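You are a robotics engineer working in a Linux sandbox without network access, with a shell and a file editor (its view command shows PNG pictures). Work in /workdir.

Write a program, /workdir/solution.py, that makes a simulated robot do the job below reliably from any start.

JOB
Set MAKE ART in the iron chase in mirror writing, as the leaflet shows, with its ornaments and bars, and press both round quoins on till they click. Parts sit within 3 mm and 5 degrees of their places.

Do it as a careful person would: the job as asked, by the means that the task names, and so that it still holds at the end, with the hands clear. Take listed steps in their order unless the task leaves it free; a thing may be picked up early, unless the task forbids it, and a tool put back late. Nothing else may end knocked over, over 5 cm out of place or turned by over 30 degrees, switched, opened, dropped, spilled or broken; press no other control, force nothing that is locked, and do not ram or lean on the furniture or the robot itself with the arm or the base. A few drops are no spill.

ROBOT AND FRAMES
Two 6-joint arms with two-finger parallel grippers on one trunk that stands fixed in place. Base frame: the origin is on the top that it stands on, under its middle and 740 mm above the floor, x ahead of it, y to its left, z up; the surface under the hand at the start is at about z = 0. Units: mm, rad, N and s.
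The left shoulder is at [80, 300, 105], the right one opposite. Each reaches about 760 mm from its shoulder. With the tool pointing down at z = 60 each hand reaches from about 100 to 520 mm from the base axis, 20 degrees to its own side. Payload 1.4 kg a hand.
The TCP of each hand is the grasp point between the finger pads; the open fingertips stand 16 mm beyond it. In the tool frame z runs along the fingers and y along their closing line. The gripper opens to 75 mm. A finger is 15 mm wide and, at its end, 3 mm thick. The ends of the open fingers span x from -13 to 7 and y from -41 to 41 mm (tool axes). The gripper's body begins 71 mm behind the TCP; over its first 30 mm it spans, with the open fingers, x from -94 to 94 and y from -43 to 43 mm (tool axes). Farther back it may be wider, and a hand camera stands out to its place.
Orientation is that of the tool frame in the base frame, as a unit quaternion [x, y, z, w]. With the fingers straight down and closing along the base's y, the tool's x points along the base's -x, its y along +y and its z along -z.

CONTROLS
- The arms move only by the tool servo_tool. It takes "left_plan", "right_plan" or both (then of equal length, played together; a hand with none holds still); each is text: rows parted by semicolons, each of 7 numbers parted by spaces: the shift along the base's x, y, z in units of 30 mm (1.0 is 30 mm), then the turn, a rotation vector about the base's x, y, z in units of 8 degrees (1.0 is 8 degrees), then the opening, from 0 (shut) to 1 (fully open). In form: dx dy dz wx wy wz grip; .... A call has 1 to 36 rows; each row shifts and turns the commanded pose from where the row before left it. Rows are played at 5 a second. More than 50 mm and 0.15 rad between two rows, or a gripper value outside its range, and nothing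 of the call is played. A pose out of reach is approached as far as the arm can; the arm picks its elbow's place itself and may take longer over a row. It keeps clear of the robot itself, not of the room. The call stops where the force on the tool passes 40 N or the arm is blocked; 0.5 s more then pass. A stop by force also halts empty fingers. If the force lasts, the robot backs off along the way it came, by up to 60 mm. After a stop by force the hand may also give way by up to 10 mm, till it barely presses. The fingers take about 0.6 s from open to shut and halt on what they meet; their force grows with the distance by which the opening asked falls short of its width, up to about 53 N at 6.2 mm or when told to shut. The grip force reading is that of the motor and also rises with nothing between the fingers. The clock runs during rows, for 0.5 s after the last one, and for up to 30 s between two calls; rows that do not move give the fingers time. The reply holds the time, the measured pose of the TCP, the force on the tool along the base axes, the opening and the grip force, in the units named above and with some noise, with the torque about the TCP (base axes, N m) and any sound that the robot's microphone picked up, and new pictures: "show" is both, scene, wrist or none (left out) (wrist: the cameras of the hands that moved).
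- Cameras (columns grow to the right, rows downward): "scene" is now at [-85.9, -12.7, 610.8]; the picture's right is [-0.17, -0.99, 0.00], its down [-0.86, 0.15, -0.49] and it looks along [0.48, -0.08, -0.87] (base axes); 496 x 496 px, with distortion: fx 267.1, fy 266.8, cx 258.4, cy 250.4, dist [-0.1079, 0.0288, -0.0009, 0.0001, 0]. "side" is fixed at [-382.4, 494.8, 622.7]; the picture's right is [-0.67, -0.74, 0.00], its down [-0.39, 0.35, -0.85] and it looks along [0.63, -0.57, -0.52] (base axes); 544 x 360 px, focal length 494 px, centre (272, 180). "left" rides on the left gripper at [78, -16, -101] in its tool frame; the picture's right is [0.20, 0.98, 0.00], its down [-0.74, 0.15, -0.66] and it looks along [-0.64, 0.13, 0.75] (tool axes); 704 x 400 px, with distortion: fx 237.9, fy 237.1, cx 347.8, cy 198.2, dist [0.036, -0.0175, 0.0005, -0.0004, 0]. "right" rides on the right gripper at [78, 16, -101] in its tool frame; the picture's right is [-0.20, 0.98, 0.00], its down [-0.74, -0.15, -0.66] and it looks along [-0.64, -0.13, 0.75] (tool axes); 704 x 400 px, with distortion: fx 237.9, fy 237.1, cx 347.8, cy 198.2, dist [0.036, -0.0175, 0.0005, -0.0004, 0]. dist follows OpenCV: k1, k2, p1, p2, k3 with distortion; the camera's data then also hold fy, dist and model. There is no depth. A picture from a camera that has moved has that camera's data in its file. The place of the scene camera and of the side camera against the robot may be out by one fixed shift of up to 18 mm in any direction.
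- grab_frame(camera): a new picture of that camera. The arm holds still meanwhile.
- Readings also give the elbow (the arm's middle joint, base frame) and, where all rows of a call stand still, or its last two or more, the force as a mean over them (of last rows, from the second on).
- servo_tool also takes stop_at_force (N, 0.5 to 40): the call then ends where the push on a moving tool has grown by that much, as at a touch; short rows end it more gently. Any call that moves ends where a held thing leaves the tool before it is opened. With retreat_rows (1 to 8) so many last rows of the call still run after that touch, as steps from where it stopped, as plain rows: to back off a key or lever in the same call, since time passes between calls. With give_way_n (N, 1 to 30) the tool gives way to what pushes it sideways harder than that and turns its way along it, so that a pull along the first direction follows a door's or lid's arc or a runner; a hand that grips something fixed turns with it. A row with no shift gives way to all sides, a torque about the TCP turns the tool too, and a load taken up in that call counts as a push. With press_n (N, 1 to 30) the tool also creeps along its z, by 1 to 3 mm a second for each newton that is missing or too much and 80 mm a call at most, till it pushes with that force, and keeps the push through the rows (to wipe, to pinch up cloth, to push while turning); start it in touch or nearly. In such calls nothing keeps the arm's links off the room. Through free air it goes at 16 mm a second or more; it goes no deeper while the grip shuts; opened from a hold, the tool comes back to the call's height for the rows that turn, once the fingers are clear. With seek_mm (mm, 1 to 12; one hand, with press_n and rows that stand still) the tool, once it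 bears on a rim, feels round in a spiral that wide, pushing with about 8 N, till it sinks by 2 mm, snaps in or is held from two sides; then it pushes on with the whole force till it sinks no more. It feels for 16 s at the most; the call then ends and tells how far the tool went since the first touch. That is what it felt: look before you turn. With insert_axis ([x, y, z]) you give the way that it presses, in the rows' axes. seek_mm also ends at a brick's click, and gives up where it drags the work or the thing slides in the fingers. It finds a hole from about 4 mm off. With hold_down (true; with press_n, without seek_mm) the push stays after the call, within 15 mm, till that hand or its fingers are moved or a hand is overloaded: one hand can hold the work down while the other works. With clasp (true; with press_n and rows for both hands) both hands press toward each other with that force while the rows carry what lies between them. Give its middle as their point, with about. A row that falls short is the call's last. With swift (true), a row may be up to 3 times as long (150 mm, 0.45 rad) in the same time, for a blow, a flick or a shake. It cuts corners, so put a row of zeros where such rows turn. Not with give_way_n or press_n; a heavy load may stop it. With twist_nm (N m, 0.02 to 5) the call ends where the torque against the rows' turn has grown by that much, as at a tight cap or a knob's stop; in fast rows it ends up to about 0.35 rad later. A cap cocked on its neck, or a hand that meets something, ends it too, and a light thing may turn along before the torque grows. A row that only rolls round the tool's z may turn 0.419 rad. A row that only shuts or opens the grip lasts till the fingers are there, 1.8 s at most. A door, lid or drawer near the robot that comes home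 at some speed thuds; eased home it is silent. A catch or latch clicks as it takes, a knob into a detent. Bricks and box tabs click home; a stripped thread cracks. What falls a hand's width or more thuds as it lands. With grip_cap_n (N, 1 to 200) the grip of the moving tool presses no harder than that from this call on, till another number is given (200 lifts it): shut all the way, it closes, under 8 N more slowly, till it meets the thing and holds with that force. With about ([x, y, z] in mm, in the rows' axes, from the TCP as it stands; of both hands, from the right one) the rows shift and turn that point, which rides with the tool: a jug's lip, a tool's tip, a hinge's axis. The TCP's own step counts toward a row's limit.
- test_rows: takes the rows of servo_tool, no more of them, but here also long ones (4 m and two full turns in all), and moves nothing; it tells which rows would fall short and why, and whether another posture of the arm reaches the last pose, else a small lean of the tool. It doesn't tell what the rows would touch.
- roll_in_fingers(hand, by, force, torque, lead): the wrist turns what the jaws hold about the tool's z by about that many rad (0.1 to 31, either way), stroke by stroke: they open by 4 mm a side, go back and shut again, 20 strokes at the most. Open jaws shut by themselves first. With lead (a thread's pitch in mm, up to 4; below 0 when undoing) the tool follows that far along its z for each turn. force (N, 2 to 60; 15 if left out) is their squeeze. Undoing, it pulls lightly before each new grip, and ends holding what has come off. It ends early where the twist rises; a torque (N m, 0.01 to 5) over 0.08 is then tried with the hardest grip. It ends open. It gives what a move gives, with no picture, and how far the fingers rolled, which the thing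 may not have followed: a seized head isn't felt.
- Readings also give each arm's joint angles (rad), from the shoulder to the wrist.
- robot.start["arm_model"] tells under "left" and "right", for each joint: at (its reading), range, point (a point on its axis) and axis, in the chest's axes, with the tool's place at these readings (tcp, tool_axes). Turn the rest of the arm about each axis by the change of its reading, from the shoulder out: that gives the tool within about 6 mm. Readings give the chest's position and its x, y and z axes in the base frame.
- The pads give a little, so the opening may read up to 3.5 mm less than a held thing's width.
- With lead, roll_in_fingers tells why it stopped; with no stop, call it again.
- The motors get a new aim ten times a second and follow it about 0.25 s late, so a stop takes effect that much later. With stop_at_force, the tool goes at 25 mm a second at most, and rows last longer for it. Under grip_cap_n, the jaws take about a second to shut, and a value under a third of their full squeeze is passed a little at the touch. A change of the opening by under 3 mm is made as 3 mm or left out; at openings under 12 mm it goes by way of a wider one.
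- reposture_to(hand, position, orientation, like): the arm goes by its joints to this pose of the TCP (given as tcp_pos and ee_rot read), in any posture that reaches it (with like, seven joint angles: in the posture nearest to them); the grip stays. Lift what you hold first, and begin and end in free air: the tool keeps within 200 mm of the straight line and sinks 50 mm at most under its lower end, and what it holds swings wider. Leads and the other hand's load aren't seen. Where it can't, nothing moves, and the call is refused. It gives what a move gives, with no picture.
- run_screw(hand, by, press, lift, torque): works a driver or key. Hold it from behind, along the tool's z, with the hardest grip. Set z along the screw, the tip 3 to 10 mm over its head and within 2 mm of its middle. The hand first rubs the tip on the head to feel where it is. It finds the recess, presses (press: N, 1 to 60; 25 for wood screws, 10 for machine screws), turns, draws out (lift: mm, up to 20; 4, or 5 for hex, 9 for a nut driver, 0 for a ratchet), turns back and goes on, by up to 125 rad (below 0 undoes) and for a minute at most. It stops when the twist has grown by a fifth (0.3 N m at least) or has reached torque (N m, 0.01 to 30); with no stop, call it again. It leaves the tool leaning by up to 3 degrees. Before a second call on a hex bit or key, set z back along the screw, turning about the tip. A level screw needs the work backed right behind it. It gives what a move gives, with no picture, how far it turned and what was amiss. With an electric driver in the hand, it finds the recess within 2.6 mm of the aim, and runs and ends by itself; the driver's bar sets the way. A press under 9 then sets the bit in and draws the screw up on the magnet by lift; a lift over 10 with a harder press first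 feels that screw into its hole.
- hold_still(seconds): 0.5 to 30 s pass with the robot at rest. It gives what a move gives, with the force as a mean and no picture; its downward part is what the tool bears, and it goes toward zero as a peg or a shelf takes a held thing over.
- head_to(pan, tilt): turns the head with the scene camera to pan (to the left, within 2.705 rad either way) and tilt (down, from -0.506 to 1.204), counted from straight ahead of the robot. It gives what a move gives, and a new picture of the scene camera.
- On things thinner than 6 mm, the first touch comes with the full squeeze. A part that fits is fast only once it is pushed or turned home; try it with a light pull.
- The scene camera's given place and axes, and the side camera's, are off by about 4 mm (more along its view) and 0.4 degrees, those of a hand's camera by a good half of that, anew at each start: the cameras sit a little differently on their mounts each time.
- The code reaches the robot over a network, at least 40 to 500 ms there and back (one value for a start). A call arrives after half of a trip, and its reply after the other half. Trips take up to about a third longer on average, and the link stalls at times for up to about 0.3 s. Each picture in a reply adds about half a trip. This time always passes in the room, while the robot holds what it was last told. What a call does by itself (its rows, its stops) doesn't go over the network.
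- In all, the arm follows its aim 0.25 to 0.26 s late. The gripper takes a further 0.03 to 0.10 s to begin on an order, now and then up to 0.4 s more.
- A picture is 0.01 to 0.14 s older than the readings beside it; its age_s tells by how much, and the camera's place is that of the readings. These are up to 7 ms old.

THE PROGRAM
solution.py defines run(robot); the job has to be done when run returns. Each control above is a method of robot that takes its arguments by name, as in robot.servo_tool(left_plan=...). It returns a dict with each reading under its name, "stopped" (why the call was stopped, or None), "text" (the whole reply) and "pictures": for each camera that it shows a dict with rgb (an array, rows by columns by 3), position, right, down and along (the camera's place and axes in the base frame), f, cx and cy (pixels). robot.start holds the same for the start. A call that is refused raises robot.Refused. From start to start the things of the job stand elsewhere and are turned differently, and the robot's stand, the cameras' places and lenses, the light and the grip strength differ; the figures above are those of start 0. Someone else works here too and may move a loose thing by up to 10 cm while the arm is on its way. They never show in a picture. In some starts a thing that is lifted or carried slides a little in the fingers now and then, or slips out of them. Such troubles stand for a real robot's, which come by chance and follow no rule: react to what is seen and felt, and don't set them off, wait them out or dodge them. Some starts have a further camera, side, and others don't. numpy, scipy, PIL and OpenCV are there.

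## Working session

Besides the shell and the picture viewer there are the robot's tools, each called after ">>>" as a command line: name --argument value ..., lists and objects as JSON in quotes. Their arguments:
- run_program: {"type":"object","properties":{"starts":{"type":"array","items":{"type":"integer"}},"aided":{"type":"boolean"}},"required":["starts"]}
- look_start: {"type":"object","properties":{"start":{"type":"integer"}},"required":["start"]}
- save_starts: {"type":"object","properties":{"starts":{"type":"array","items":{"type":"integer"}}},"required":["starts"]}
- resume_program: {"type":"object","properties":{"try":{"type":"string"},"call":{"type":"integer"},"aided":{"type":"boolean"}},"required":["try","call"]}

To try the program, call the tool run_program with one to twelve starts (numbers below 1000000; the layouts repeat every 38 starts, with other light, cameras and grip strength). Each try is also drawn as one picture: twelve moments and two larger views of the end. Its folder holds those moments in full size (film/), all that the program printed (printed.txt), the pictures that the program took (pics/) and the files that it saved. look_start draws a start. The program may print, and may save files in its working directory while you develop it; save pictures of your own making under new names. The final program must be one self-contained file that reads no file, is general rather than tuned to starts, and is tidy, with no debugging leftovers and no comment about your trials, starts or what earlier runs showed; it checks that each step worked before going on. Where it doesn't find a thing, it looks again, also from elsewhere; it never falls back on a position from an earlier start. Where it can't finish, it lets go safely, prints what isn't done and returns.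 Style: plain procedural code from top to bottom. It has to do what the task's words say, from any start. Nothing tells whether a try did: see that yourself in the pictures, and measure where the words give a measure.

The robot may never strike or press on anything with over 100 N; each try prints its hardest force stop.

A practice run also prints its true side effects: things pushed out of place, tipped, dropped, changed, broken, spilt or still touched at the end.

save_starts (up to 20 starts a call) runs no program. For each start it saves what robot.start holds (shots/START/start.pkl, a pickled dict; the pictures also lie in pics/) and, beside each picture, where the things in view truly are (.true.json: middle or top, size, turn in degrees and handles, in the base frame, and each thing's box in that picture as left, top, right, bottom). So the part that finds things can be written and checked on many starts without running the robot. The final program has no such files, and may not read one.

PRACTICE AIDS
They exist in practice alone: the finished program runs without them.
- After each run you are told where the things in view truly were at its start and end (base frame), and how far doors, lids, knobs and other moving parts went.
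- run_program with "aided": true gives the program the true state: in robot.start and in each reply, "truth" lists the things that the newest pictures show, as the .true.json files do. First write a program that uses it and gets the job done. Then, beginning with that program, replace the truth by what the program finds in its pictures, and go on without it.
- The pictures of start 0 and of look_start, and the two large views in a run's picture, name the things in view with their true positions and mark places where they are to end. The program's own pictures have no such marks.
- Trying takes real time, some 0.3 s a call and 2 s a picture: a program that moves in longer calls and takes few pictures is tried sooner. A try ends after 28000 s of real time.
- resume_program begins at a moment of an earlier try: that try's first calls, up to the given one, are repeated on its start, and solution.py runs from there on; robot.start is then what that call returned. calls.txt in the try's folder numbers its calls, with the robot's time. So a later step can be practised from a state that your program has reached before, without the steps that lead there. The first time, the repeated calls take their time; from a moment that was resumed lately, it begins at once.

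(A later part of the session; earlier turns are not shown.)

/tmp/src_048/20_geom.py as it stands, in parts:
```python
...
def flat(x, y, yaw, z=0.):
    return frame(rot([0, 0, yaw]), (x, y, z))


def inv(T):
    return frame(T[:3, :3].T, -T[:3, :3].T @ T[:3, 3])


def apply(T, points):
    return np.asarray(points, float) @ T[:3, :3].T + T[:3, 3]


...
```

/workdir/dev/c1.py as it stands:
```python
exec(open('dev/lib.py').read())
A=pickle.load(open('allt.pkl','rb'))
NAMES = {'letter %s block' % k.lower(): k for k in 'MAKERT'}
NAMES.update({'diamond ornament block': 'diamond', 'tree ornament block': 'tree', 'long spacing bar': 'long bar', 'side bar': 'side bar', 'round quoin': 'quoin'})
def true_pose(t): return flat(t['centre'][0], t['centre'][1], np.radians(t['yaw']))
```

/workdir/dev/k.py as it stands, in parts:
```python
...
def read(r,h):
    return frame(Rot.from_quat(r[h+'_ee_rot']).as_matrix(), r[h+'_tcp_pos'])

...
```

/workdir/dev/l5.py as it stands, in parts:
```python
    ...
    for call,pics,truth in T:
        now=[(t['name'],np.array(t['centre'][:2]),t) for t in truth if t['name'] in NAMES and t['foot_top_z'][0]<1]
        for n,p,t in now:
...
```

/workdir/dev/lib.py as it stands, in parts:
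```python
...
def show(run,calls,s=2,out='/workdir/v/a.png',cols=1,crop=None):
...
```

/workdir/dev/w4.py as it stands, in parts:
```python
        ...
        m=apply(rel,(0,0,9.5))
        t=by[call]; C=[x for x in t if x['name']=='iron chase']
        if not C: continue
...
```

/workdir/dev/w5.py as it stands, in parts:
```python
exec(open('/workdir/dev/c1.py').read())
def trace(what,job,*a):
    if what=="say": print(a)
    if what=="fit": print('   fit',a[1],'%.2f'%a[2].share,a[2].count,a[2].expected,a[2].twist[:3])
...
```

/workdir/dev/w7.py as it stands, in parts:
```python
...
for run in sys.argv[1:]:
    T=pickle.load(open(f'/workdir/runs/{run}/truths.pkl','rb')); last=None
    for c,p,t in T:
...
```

```bash
cd /workdir && python3 dev/w4.py 051_start3008 | cut -c1-170 | sed -n 1,26p; grep "PLAN quoin" runs/051_start3008/trace.txt runs/051_start3011/trace.txt
```

```text
051_start3008
 #137 seen [-0.64  1.07 34.32] true [-0.08  1.17 35.5 ] err [-0.56 -0.1  -1.18] tilt seen 0.4 true 1 eye [100.96 -15.34 139.99] sh 1.00 0.91 [(-35.3, 0)]
 #138 seen [ 1.67 -3.1  16.75] true [ 2.09 -3.76 17.5 ] err [-0.42  0.66 -0.75] tilt seen 0.6 true 1 eye [103.44 -20.23 122.51] sh 1.00 0.93 [(-35.3, 0)]
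 #139 seen [-1.2   0.43 15.77] true [-0.05  0.17 17.5 ] err [-1.15  0.25 -1.73] tilt seen 1.7 true 2 eye [101.82 -18.42 120.13] sh 0.99 0.93 [(-35.3, 0)]
 #140 seen [-1.9   1.2  15.64] true [-1.08  1.14 17.5 ] err [-0.82  0.06 -1.86] tilt seen 1.8 true 2 eye [101.46 -17.87 119.8 ] sh 1.00 0.93 [(-35.3, 0)]
 #141 seen [-0.84 -0.09 -0.03] true [-0.01 -0.83  1.5 ] err [-0.83  0.74 -1.53] tilt seen 0.1 true 1 eye [100.19 -16.38 106.89] sh 0.98 0.65 [(-35.3, 0)]
 #142 seen [-1.02 -0.11  0.03] true [-0.01 -0.83  1.5 ] err [-1.    0.72 -1.47] tilt seen 0.3 true 1 eye [100.22 -16.2  106.89] sh 0.99 0.67 [(-35.3, 0)]
 #149 seen [-0.36  1.38 31.79] true [-1.52  0.43 32.5 ] err [ 1.17  0.95 -0.71] tilt seen 0.1 true 0 eye [-17.19 -79.57 145.59] sh 0.96 1.00 [(-35.3, 0)]
 #150 seen [ 1.22 -1.82 18.44] true [ 0.58 -2.5  18.5 ] err [ 0.64  0.68 -0.06] tilt seen 1.1 true 1 eye [-14.25 -84.71 130.53] sh 0.94 1.00 [(-35.3, 0)]
 #151 seen [-1.61  4.67 17.24] true [-1.66  4.43 17.5 ] err [ 0.06  0.24 -0.26] tilt seen 2.6 true 3 eye [-15.92 -81.23 127.11] sh 0.94 0.84 [(-35.3, 0)]
 #152 seen [-1.16  3.59 17.13] true [-1.63  3.43 17.5 ] err [ 0.47  0.16 -0.37] tilt seen 2.0 true 3 eye [-15.76 -81.77 127.49] sh 0.95 0.92 [(-35.3, 0)]
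 #153 seen [-0.39 -5.24  9.75] true [-1.31 -5.57  9.5 ] err [0.92 0.32 0.25] tilt seen 3.6 true 0 eye [-16.78 -82.04 126.37] sh 0.93 0.97 [(-42.3, 90)]
 #154 seen [-0.46 -4.73 15.06] true [-1.31 -5.57 15.5 ] err [ 0.86  0.84 -0.44] tilt seen 2.5 true 2 eye [-15.29 -84.44 129.92] sh 0.93 0.93 [(-42.3, 90)]
 #155 seen [ 1.93 -1.77 17.86] true [ 1.58 -2.47 18.5 ] err [ 0.35  0.69 -0.64] tilt seen 0.9 true 5 eye [-13.18 -88.32 127.74] sh 0.93 0.88 [(-42.3, 90)]
 #156 seen [-0.95  3.1  17.17] true [-1.59  2.43 17.5 ] err [ 0.64  0.67 -0.33] tilt seen 2.0 true 7 eye [-14.75 -85.66 125.62] sh 0.94 0.80 [(-42.3, 90)]
 #157 seen [-0.53  0.71 13.  ] true [-0.52  0.46 13.5 ] err [-0.01  0.24 -0.5 ] tilt seen 0.9 true 4 eye [-16.26 -83.1  124.77] sh 0.93 0.95 [(-43.3, 94)]
 #158 seen [-0.37  0.56 15.02] true [-0.49 -0.54 15.5 ] err [ 0.11  1.09 -0.48] tilt seen 0.6 true 5 eye [-15.32 -84.04 126.  ] sh 0.94 0.95 [(-43.3, 90)]
 #159 seen [ 0.2  -1.18 17.4 ] true [-0.45 -1.54 17.5 ] err [ 0.65  0.35 -0.1 ] tilt seen 0.6 true 5 eye [-14.77 -86.23 128.06] sh 0.93 0.95 [(-43.3, 90)]
 #160 seen [-0.2   2.21 16.41] true [-0.56  1.46 16.5 ] err [ 0.35  0.74 -0.09] tilt seen 0.9 true 6 eye [-15.19 -84.64 126.19] sh 0.94 0.93 [(-43.3, 90)]
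 #161 seen [-0.37  0.24 13.17] true [-0.49 -0.54 13.5 ] err [ 0.11  0.77 -0.33] tilt seen 1.6 true 3 eye [-16.75 -81.87 126.  ] sh 0.92 0.95 [(-43.3, 93)]
 #162 seen [-0.43 -0.06 16.09] true [-0.49 -0.54 16.5 ] err [ 0.05  0.48 -0.41] tilt seen 0.8 true 4 eye [-15.85 -83.71 127.76] sh 0.94 0.95 [(-43.3, 90)]
 #163 seen [ 1.22 -1.9  17.84] true [ 0.58 -2.5  18.5 ] err [ 0.63  0.6  -0.66] tilt seen 0.9 true 6 eye [-13.8  -88.64 127.31] sh 0.93 0.92 [(-43.3, 90)]
 #164 seen [-0.4   3.83 17.6 ] true [-0.63  3.46 17.5 ] err [0.22 0.37 0.1 ] tilt seen 2.3 true 7 eye [-14.91 -85.43 124.84] sh 0.93 0.79 [(-43.3, 90)]
 #165 seen [-0.46  1.53 13.36] true [-0.52  0.46 13.5 ] err [ 0.06  1.07 -0.14] tilt seen 0.3 true 4 eye [-16.55 -82.75 124.37] sh 0.93 0.95 [(-44.3, 94)]
 #166 seen [ 0.08  0.74 15.68] true [-0.52  0.46 15.5 ] err [0.61 0.28 0.18] tilt seen 0.3 true 5 eye [-15.38 -84.98 125.99] sh 0.93 0.95 [(-44.3, 90)]
 #167 seen [ 3.6  -1.49 18.5 ] true [ 3.58 -2.4  18.5 ] err [0.02 0.91 0.  ] tilt seen 1.2 true 6 eye [-12.05 -89.12 127.54] sh 0.93 0.90 [(-44.3, 90)]
runs/051_start3008/trace.txt:[744 1516s] PLAN quoin right 0.22 26 46 0.22 None
runs/051_start3008/trace.txt:[807 1623s] PLAN quoin right 0.0 26 46 0.0 None
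runs/051_start3008/trace.txt:[1039 2012s] PLAN quoin right 0.87 26 46 1.33 None
runs/051_start3008/trace.txt:[1059 2039s] PLAN quoin right 0.87 26 46 1.33 None
runs/051_start3011/trace.txt:[652 1092s] PLAN quoin right 0.87 26 46 0.87 None
runs/051_start3011/trace.txt:[658 1106s] PLAN quoin right 0.87 26 46 0.87 None
runs/051_start3011/trace.txt:[713 1206s] PLAN quoin right 0.87 26 46 0.88 None
```

```bash
cd /workdir && sed -n '/^\[590 /,/^\[622 /p' runs/051_start3007/trace.txt | grep -v TEXT | cut -c1-200; python3 - <<'EOF'
import pickle,numpy as np
T=pickle.load(open('/workdir/runs/051_start3007/truths.pkl','rb'))
for c,p,t in T:
    if 598<=c<=620: print(c,p,[(x['centre'],x['yaw'],x['tilt']) for x in t if x['name']=='long spacing bar' and x['centre'][0]<300])
EOF
```

```text
[591 1078s]   send left [ 91.08 -63.94  57.55] lag [ -1.  16. -18.   9.   5.   5.] F [0.29, 4.56, -1.16] open 12.9 56.8
[592 1079s]   send left [ 91.08 -64.06  57.69] lag [ -1.  15. -17.   9.   5.   5.] F [0.23, 3.58, -1.31] open 12.9 56.6
[592 1079s]  look #109 left
[592 1079s]  fit long bar share 0.67 60 d [ 0.05 -0.33  0.26  0.41 -1.4  -2.33] sd [ 1.18  0.12  0.85  8.76 18.92  4.24] at [110.65 -37.6   39.69] 54.18
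[593 1079s]  travel left 0.42 [8, 8, 28, 28] 0
[595 1088s]   send left [261.37 244.95  57.24] lag [ 5. -5.  8.  5. -4.  2.] F None open 12.9 57.0
[596 1089s]   send left [261.28 244.96  57.14] lag [ 5. -5.  7.  6. -4.  2.] F [2.22, -1.4, 0.36] open 12.9 57.1
[597 1090s]   send left [261.28 244.96  57.14] lag [ 5. -5.  7.  6. -4.  2.] F [1.94, -0.94, 0.39] open 12.9 57.1
[597 1090s]  look #110 left
[597 1090s]  fit chase share 0.94 173 d [ 0.07  0.94 -0.43 -0.01 -1.36  1.07] sd [0.3  0.1  0.18 3.32 2.51 1.69] at [306.04 220.33  -0.43] -93.63
[597 1090s]  fit long bar share 0.98 87 d [-0.06 -0.04 -0.07  6.55  0.81 -2.72] sd [ 1.17  0.12  0.68  7.43 16.97  3.44] at [259.06 212.26  38.95] -93.59
[597 1090s]  settle 0 1.25 9.33 False
[599 1092s]   send left [260.79 245.87  46.88] lag [ 1. -9.  7. -6. -5.  1.] F [2.32, -1.17, 0.58] open 12.9 56.6
[599 1092s]  settle 1 0.94 -0.88 True
[600 1093s]   send left [260.79 245.87  46.88] lag [ 1. -9.  7. -6. -5.  1.] F [2.16, -1.49, 1.13] open 12.9 56.7
[600 1093s]  look #111 left
[600 1093s]  fit chase share 0.97 174 d [ 0.27  0.92 -0.13  0.86 -1.14 -0.39] sd [0.31 0.09 0.2  3.23 2.44 1.68] at [306.46 220.08  -0.13] -93.68
[600 1093s]  fit long bar share 0.91 81 d [0.08 0.02 0.11 3.47 0.72 0.33] sd [ 1.18  0.17  0.7   8.89 17.24  3.95] at [260.21 213.02  28.79] -93.33
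[600 1093s]  settle 0 1.23 -1.0 True
[602 1095s]   send left [260.52 245.54  46.91] lag [  0.  -9.   7. -11.  -8.  -6.] F [1.1, -0.29, -0.3] open 12.9 57.0
[602 1095s]  settle 1 1.17 -0.98 True
[602 1095s]  settle 0 1.17 23.02 True
[604 1098s]   send left [259.94 244.93  29.68] lag [ -7.  28.  14. -36.   4.   5.] F [-2.1, 1.87, 7.68] open 12.9 57.3
[604 1098s]  settle 1 3.04 5.73 True
[606 1100s]   send left [260.14 244.97  25.99] lag [ -6.  22.  15. -41.   4.   6.] F [-3.65, 2.62, 7.66] open 12.9 57.2
[606 1100s]  settle 2 3.09 2.04 True
[608 1101s]   send left [260.28 244.84  26.  ] lag [ -9.  21.  15. -47.   6.   9.] F [-1.5, 0.65, 8.85] open 12.9 56.5
[608 1101s]  settle 3 2.96 2.05 True
[610 1103s]   send left [260.43 245.3   25.99] lag [ -6.  21.  15. -53.   5.   8.] F [-1.32, 2.02, 9.17] open 12.9 56.7
[610 1103s]  settle 4 2.81 2.04 True
[612 1105s]   send left [260.22 245.31  25.86] lag [-22.  26.  19. -38.  21.  23.] F [-2.76, 3.19, 8.68] open 12.9 57.0
[612 1105s] released [0 0 0] [ 0.02 -0.    1.    3.42]
[613 1107s]   send left [262.38 245.73  21.51] lag [-12.  11.  15. -18.  10.  11.] F [0.14, 2.65, 5.83] open 18.8 13.3
[615 1110s]   send left [261.89 246.53  52.74] lag [-5.  5. -9.  4.  2.  8.] F [-2.56, 0.19, -1.75] open 18.8 12.9
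[615 1110s] STATE 10 long bar
[616 1112s]   send left [262.51 246.44  53.04] lag [-4.  3. -8.  5.  2.  7.] F [-2.05, 0.55, -1.05] open 75.0 0.0
[617 1113s]   send left [262.5  246.44  53.12] lag [-4.  3. -7.  4.  2.  7.] F [-2.26, 0.18, -0.67] open 75.0 0.0
[617 1113s]  look #112 left
[617 1113s]  fit chase share 0.98 209 d [-0.15  0.69  0.1   0.31 -1.09 -0.19] sd [0.28 0.1  0.16 2.73 2.31 1.37] at [306.56 220.4    0.1 ] -93.68
[617 1113s]  fit long bar share 0.96 129 d [-0.17  4.28 -0.01 -0.67  0.07 -0.23] sd [0.54 0.08 0.25 2.93 2.99 2.54] at [265.02 212.23   5.09] -93.69
[617 1113s] gaps long bar [9.67 5.72] -0.01
[619 1115s]   send left [263.05 246.56  58.53] lag [-3. -7. -1. -0. -1.  3.] F [0.44, 0.41, -1.48] open 75.0 0.0
[620 1115s]  travel left 0.33 [8, 8, 28, 28] 0
[622 1118s]   send left [270.02 291.24  49.86] lag [ 5.  6. -8. -9. -5. -6.] F [-2.66, -1.84, -0.88] open 0.0 44.2
598 110 [([256.0, 215.0, 46.0], 86.0, 1)]
599 110 [([256.0, 216.0, 36.0], 86.0, 5)]
600 111 [([256.0, 216.0, 36.0], 86.0, 5)]
601 111 [([256.0, 216.0, 36.0], 86.0, 5)]
602 111 [([256.0, 216.0, 36.0], 86.0, 5)]
603 111 [([256.0, 216.0, 36.0], 86.0, 5)]
604 111 [([254.0, 215.0, 22.0], 85.0, 4)]
605 111 [([254.0, 215.0, 22.0], 85.0, 4)]
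606 111 [([254.0, 215.0, 21.0], 85.0, 8)]
607 111 [([254.0, 215.0, 21.0], 85.0, 8)]
608 111 [([254.0, 215.0, 21.0], 85.0, 8)]
609 111 [([254.0, 215.0, 21.0], 85.0, 8)]
610 111 [([254.0, 215.0, 21.0], 85.0, 8)]
611 111 [([254.0, 215.0, 21.0], 85.0, 8)]
612 111 [([254.0, 215.0, 21.0], 85.0, 8)]
613 111 [([257.0, 214.0, 15.0], 86.0, 52)]
614 111 [([257.0, 214.0, 15.0], 86.0, 52)]
615 111 [([256.0, 215.0, 46.0], 86.0, 53)]
616 111 [([262.0, 215.0, 12.0], 86.0, 90)]
617 112 [([262.0, 215.0, 12.0], 86.0, 90)]
618 112 [([262.0, 215.0, 12.0], 86.0, 90)]
619 112 [([262.0, 215.0, 12.0], 86.0, 90)]
620 112 [([262.0, 215.0, 12.0], 86.0, 90)]
```

```bash
cd /workdir && cat > dev/w8.py <<'EOF'
exec(open('/workdir/dev/c1.py').read())
import re
n=0
for f in sorted(glob.glob('runs/*/trace.txt')):
    run=f.split('/')[1]; L=open(f).read().split('\n')
    if not os.path.exists(f'runs/{run}/truths.pkl'): continue
    T=pickle.load(open(f'runs/{run}/truths.pkl','rb'))
    if not T: continue
    n+=1
    for i,l in enumerate(L):
        m=re.match(r'\[(\d+) .*SETBACK the (.*) slipped',l)
        if not m: continue
        c,kind=int(m[1]),m[2]
        S=[x for x in L[max(0,i-12):i] if ' send ' in x]
        p=np.array(re.search(r'\[([-\d. ]+)\] lag',S[-1])[1].split(),float)
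        C=[x for cc,_,t in T if cc<=c+3 for x in t if x['name']=='iron chase']
        if not C: continue
        Cp=flat(*C[-1]['centre'][:2],np.radians(C[-1]['yaw']))
        after=[x for cc,_,t in T if c<=cc<=c+8 for x in t if NAMES.get(x['name'])==kind]
        before=[tuple(x['centre']) for cc,_,t in T if c-25<=cc<=c-12 for x in t if NAMES.get(x['name'])==kind]
        new=[x for x in after if not any(np.linalg.norm(np.subtract(x['centre'],b))<3 for b in before)] or after
        x=new[-1] if new else None
        print(run,c,kind,'hand',apply(inv(Cp),p).round(), x and (apply(inv(Cp),x['centre']).round(),x['tilt'],x['foot_top_z']))
print(n,'runs')
EOF
python3 dev/w8.py; grep -l "slipped" runs/*/printed.txt | wc -l; ls -d runs/*/ | wc -l
```

```text
046_start35 235 quoin hand [163. -78.  60.] (array([144., -75.,  10.]), 0, [0.0, 19.0])
046_start4 190 quoin hand [-47. 211.  60.] (array([-33., 206.,  10.]), 0, [0.0, 19.0])
051_start3002 452 R hand [340. -47.  56.] (array([314., -43.,  12.]), 0, [0.0, 23.0])
051_start3002 761 quoin hand [79. 86. 67.] (array([130., 120.,  13.]), 90, [-2.0, 28.0])
051_start3007 763 quoin hand [ 2. 18. 65.] (array([50., 19., 35.]), 46, [17.0, 52.0])
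051_start3008 1052 quoin hand [  29. -138.   61.] (array([  27., -152.,   10.]), 0, [0.0, 19.0])
110 runs
10
204
```

```bash
cd /workdir && sed -n '/^\[755 /,/^\[770 /p;/^\[807 /,/^\[822 /p' runs/051_start3007/trace.txt | grep -v "TEXT\| fit quoin\|bore" | cut -c1-160 | awk '!/ lie /||!/ 0$/'; python3 - <<'EOF'
exec(open('/workdir/dev/lib.py').read())
import re
L=open('/workdir/runs/051_start3007/trace.txt').read()
P=[int(m[2]) for m in re.finditer(r'\[(\d+) \d+s\]  look #(\d+)',L) if 763<=int(m[1])<=768 or 810<=int(m[1])<=822]
print(P); show('051_start3007',P[:4],1,cols=2)
EOF
```

```text
[755 1306s]   send left [280.71  72.54  43.28] lag [ 5. -8.  7. -9. -6. -9.] F [3.04, -3.7, 0.26] open 46.0 0.2
[755 1306s]  settle 1 1.71 0.42 True
[755 1306s]  settle 0 1.71 20.42 True
[756 1309s]   send left [281.06  73.3   21.59] lag [ 3. 13. -4. -5. -5. -7.] F [-2.37, 1.27, 0.19] open 46.0 0.1
[756 1309s]  settle 1 2.67 -1.29 True
[757 1310s]   send left [282.92  71.36  21.21] lag [ 4. 12. -2. -9. -8. -8.] F [-1.27, 0.91, 0.49] open 46.0 0.1
[757 1310s]  settle 2 0.27 -1.67 True
[758 1312s]   send left [282.61  70.64  21.04] lag [ 4. 11. -2. -8. -3. -8.] F [-1.45, 1.11, 0.84] open 24.3 56.6
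[759 1315s]   send left [281.81  71.33  60.16] lag [  3.  14. -21.  15.  -2.  -6.] F [-2.37, 2.09, -1.5] open 24.3 56.9
[760 1316s]   send left [281.93  71.22  60.32] lag [  3.  14. -20.  15.  -2.  -6.] F [-2.28, 1.82, -1.25] open 24.3 57.9
[760 1316s]  look #129 left
[760 1316s]  travel left 0.56 [8, 8, 28, 28] 0
[761 1318s]   send left [282.14  71.26  61.48] lag [  2. -18. -12.   6.  -2.  -6.] F [0.2, -0.93, -2.11] open 24.3 56.5
[761 1318s]  travel left 0.67 [8, 8, 28, 28] 0
[762 1320s]   send left [320.41 219.65  64.63] lag [0. 0. 0. 0. 0. 0.] F None open 0.0 43.8
[763 1321s]   send left [320.5  219.58  64.66] lag [ 1. -1.  0.  0. -0. -1.] F [-0.22, 0.11, 0.27] open 0.0 43.8
[763 1321s] SETBACK the quoin slipped out of the fingers
[764 1323s]   send left [320.51 219.6   64.53] lag [ 1.  1. -2.  2.  0.  1.] F [0.17, 0.06, -0.2] open 74.9 0.1
[764 1323s]  travel left 2.81 [8, 8, 28, 28] 0
[765 1326s]   send left [312.01 221.56 130.02] lag [  7.  -8. -12.   9.   4.   6.] F [-1.06, -0.26, -2.22] open 74.9 0.0
[766 1327s]   send left [312.1  221.56 130.11] lag [  7.  -9. -11.   8.   4.   6.] F [-0.18, -0.51, -1.84] open 74.9 0.1
[766 1327s]  look #130 left
[766 1327s] lie quoin (1.5707963267948966, 0, 0) 0.875 0.71
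[766 1327s] STATE 12 quoin
[766 1327s]  travel left 2.44 [8, 8, 28, 28] 0
[766 1327s]  travel left 2.48 [8, 8, 28, 28] 0
[766 1327s] PLAN quoin left 3.47 26 46 3.47 None
[767 1333s]   send left [311.93 222.15 131.23] lag [ 4. -7. -8.  4.  4.  2.] F [-1.27, -0.13, -2.01] open 45.8 0.0
[767 1333s]  travel left 1.95 [8, 8, 28, 28] 0
[768 1338s]   send left [ 334.08 -168.31   59.78] lag [ -7.  18. -15.  -8.   7.   7.] F [-2.76, 6.25, -0.74] open 45.8 0.1
[769 1338s]   send left [ 334.08 -168.41   59.88] lag [ -6.  17. -13.  -9.   7.   7.] F [-2.21, 5.02, -0.97] open 45.8 0.1
[769 1338s]  look #131 left
[769 1338s]  settle 0 0.54 13.76 False
[770 1340s]   send left [ 331.82 -166.11   45.51] lag [ -4. -10.  -4.  -3.   2.   1.] F [2.68, -4.99, 0.16] open 45.8 0.2
[807 1405s]   send left [324.88 293.6   29.94] lag [-1.  0.  1. -2. -3.  0.] F [-0.08, -0.27, 0.26] open 24.3 57.3
[807 1405s]  look #143 left
[807 1405s]  fit chase share 1.0 171 d [-0.18 -0.58 -0.04 -0.7   1.9  -0.05] sd [0.33 0.2  0.1  1.93 1.97 2.13] at [305.56 220.95  -0.04] -93.74
[807 1405s] quoin 26 [-1.38 -0.38  1.02]
[808 1411s]   send left [324.64 293.18  28.55] lag [ 3. -3. -3.  3.  3. -9.] F [-0.41, 0.74, -1.17] open 24.3 56.5
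[809 1413s]   send left [324.74 293.1   28.55] lag [ 2. -3. -3.  3.  3. -7.] F [0.48, 0.03, -0.53] open 36.3 0.0
[810 1415s]   send left [324.81 293.19  53.87] lag [ 1.  1. -5.  4.  3. -0.] F [-3.2, 1.2, -1.31] open 36.3 0.1
[810 1415s] STATE 13 quoin
[810 1415s] SETBACK found no way to take the quoin
[811 1418s]   send left [325.03 293.11  58.54] lag [  2. -14.   1.  -2.   3.  -3.] F [0.01, 0.4, -1.89] open 36.3 0.2
[812 1420s]   send left [325.03 293.11  58.64] lag [  2. -14.   1.  -2.   3.  -3.] F [0.04, 0.03, -1.29] open 75.0 0.1
[812 1420s]  travel left 1.64 [8, 8, 28, 28] 0
[813 1426s]   send left [322.95 158.81 129.74] lag [ -8.  10. -10.   9.  -7.  -2.] F [-3.26, 2.53, -1.99] open 75.0 0.2
[814 1427s]   send left [322.95 158.81 129.74] lag [ -7.  10. -10.   8.  -7.  -2.] F [-2.77, 2.26, -1.54] open 75.0 0.1
[814 1427s]  look #144 left
[814 1427s] lie quoin (1.5707963267948966, 0, 0) 0.9772339 0.85
[814 1427s] STATE 13 quoin
[814 1427s] SETBACK found no way to take the quoin
[815 1431s]   send left [323.05 158.52 129.84] lag [-6.  9. -8.  8. -7. -1.] F [-2.38, 2.11, -1.54] open 75.0 0.1
[815 1431s]  travel left 4.29 [8, 8, 28, 28] 0
[816 1433s]   send left [320.07 169.49 128.6 ] lag [ 6. -8.  2.  3. -6.  8.] F [3.74, -2.75, 1.95] open 75.0 0.1
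[817 1434s]   send left [320.07 169.59 128.6 ] lag [ 6. -8.  2.  3. -6.  8.] F [2.48, -2.08, 1.33] open 75.0 0.1
[817 1434s]  look #145 left
[817 1434s] lie quoin (1.5707963267948966, 0, 0) 0.875 0.58
[817 1434s] lie quoin (1.5707963267948966, 0, 0) 0.875 0.66
[817 1434s] STATE 13 quoin
[817 1434s] SETBACK found no way to take the quoin
[818 1438s]   send left [319.97 169.79 128.5 ] lag [ 5. -7.  0.  3. -6.  8.] F [2.53, -1.7, 0.97] open 75.0 0.1
[818 1438s]  travel left 4.19 [8, 8, 28, 28] 0
[819 1440s]   send left [322.69 159.68 129.25] lag [ -5.   8. -10.   7.  -6.   2.] F [-3.47, 3.12, -2.51] open 75.0 0.1
[820 1441s]   send left [322.81 159.57 128.98] lag [ -4.   9. -11.   8.  -6.   3.] F [-3.04, 2.22, -1.73] open 75.0 0.0
[820 1441s]  look #146 left
[820 1441s] STATE 13 quoin
[821 1441s]  travel left 4.26 [8, 8, 28, 28] 0
[130, 144, 145, 146]
```

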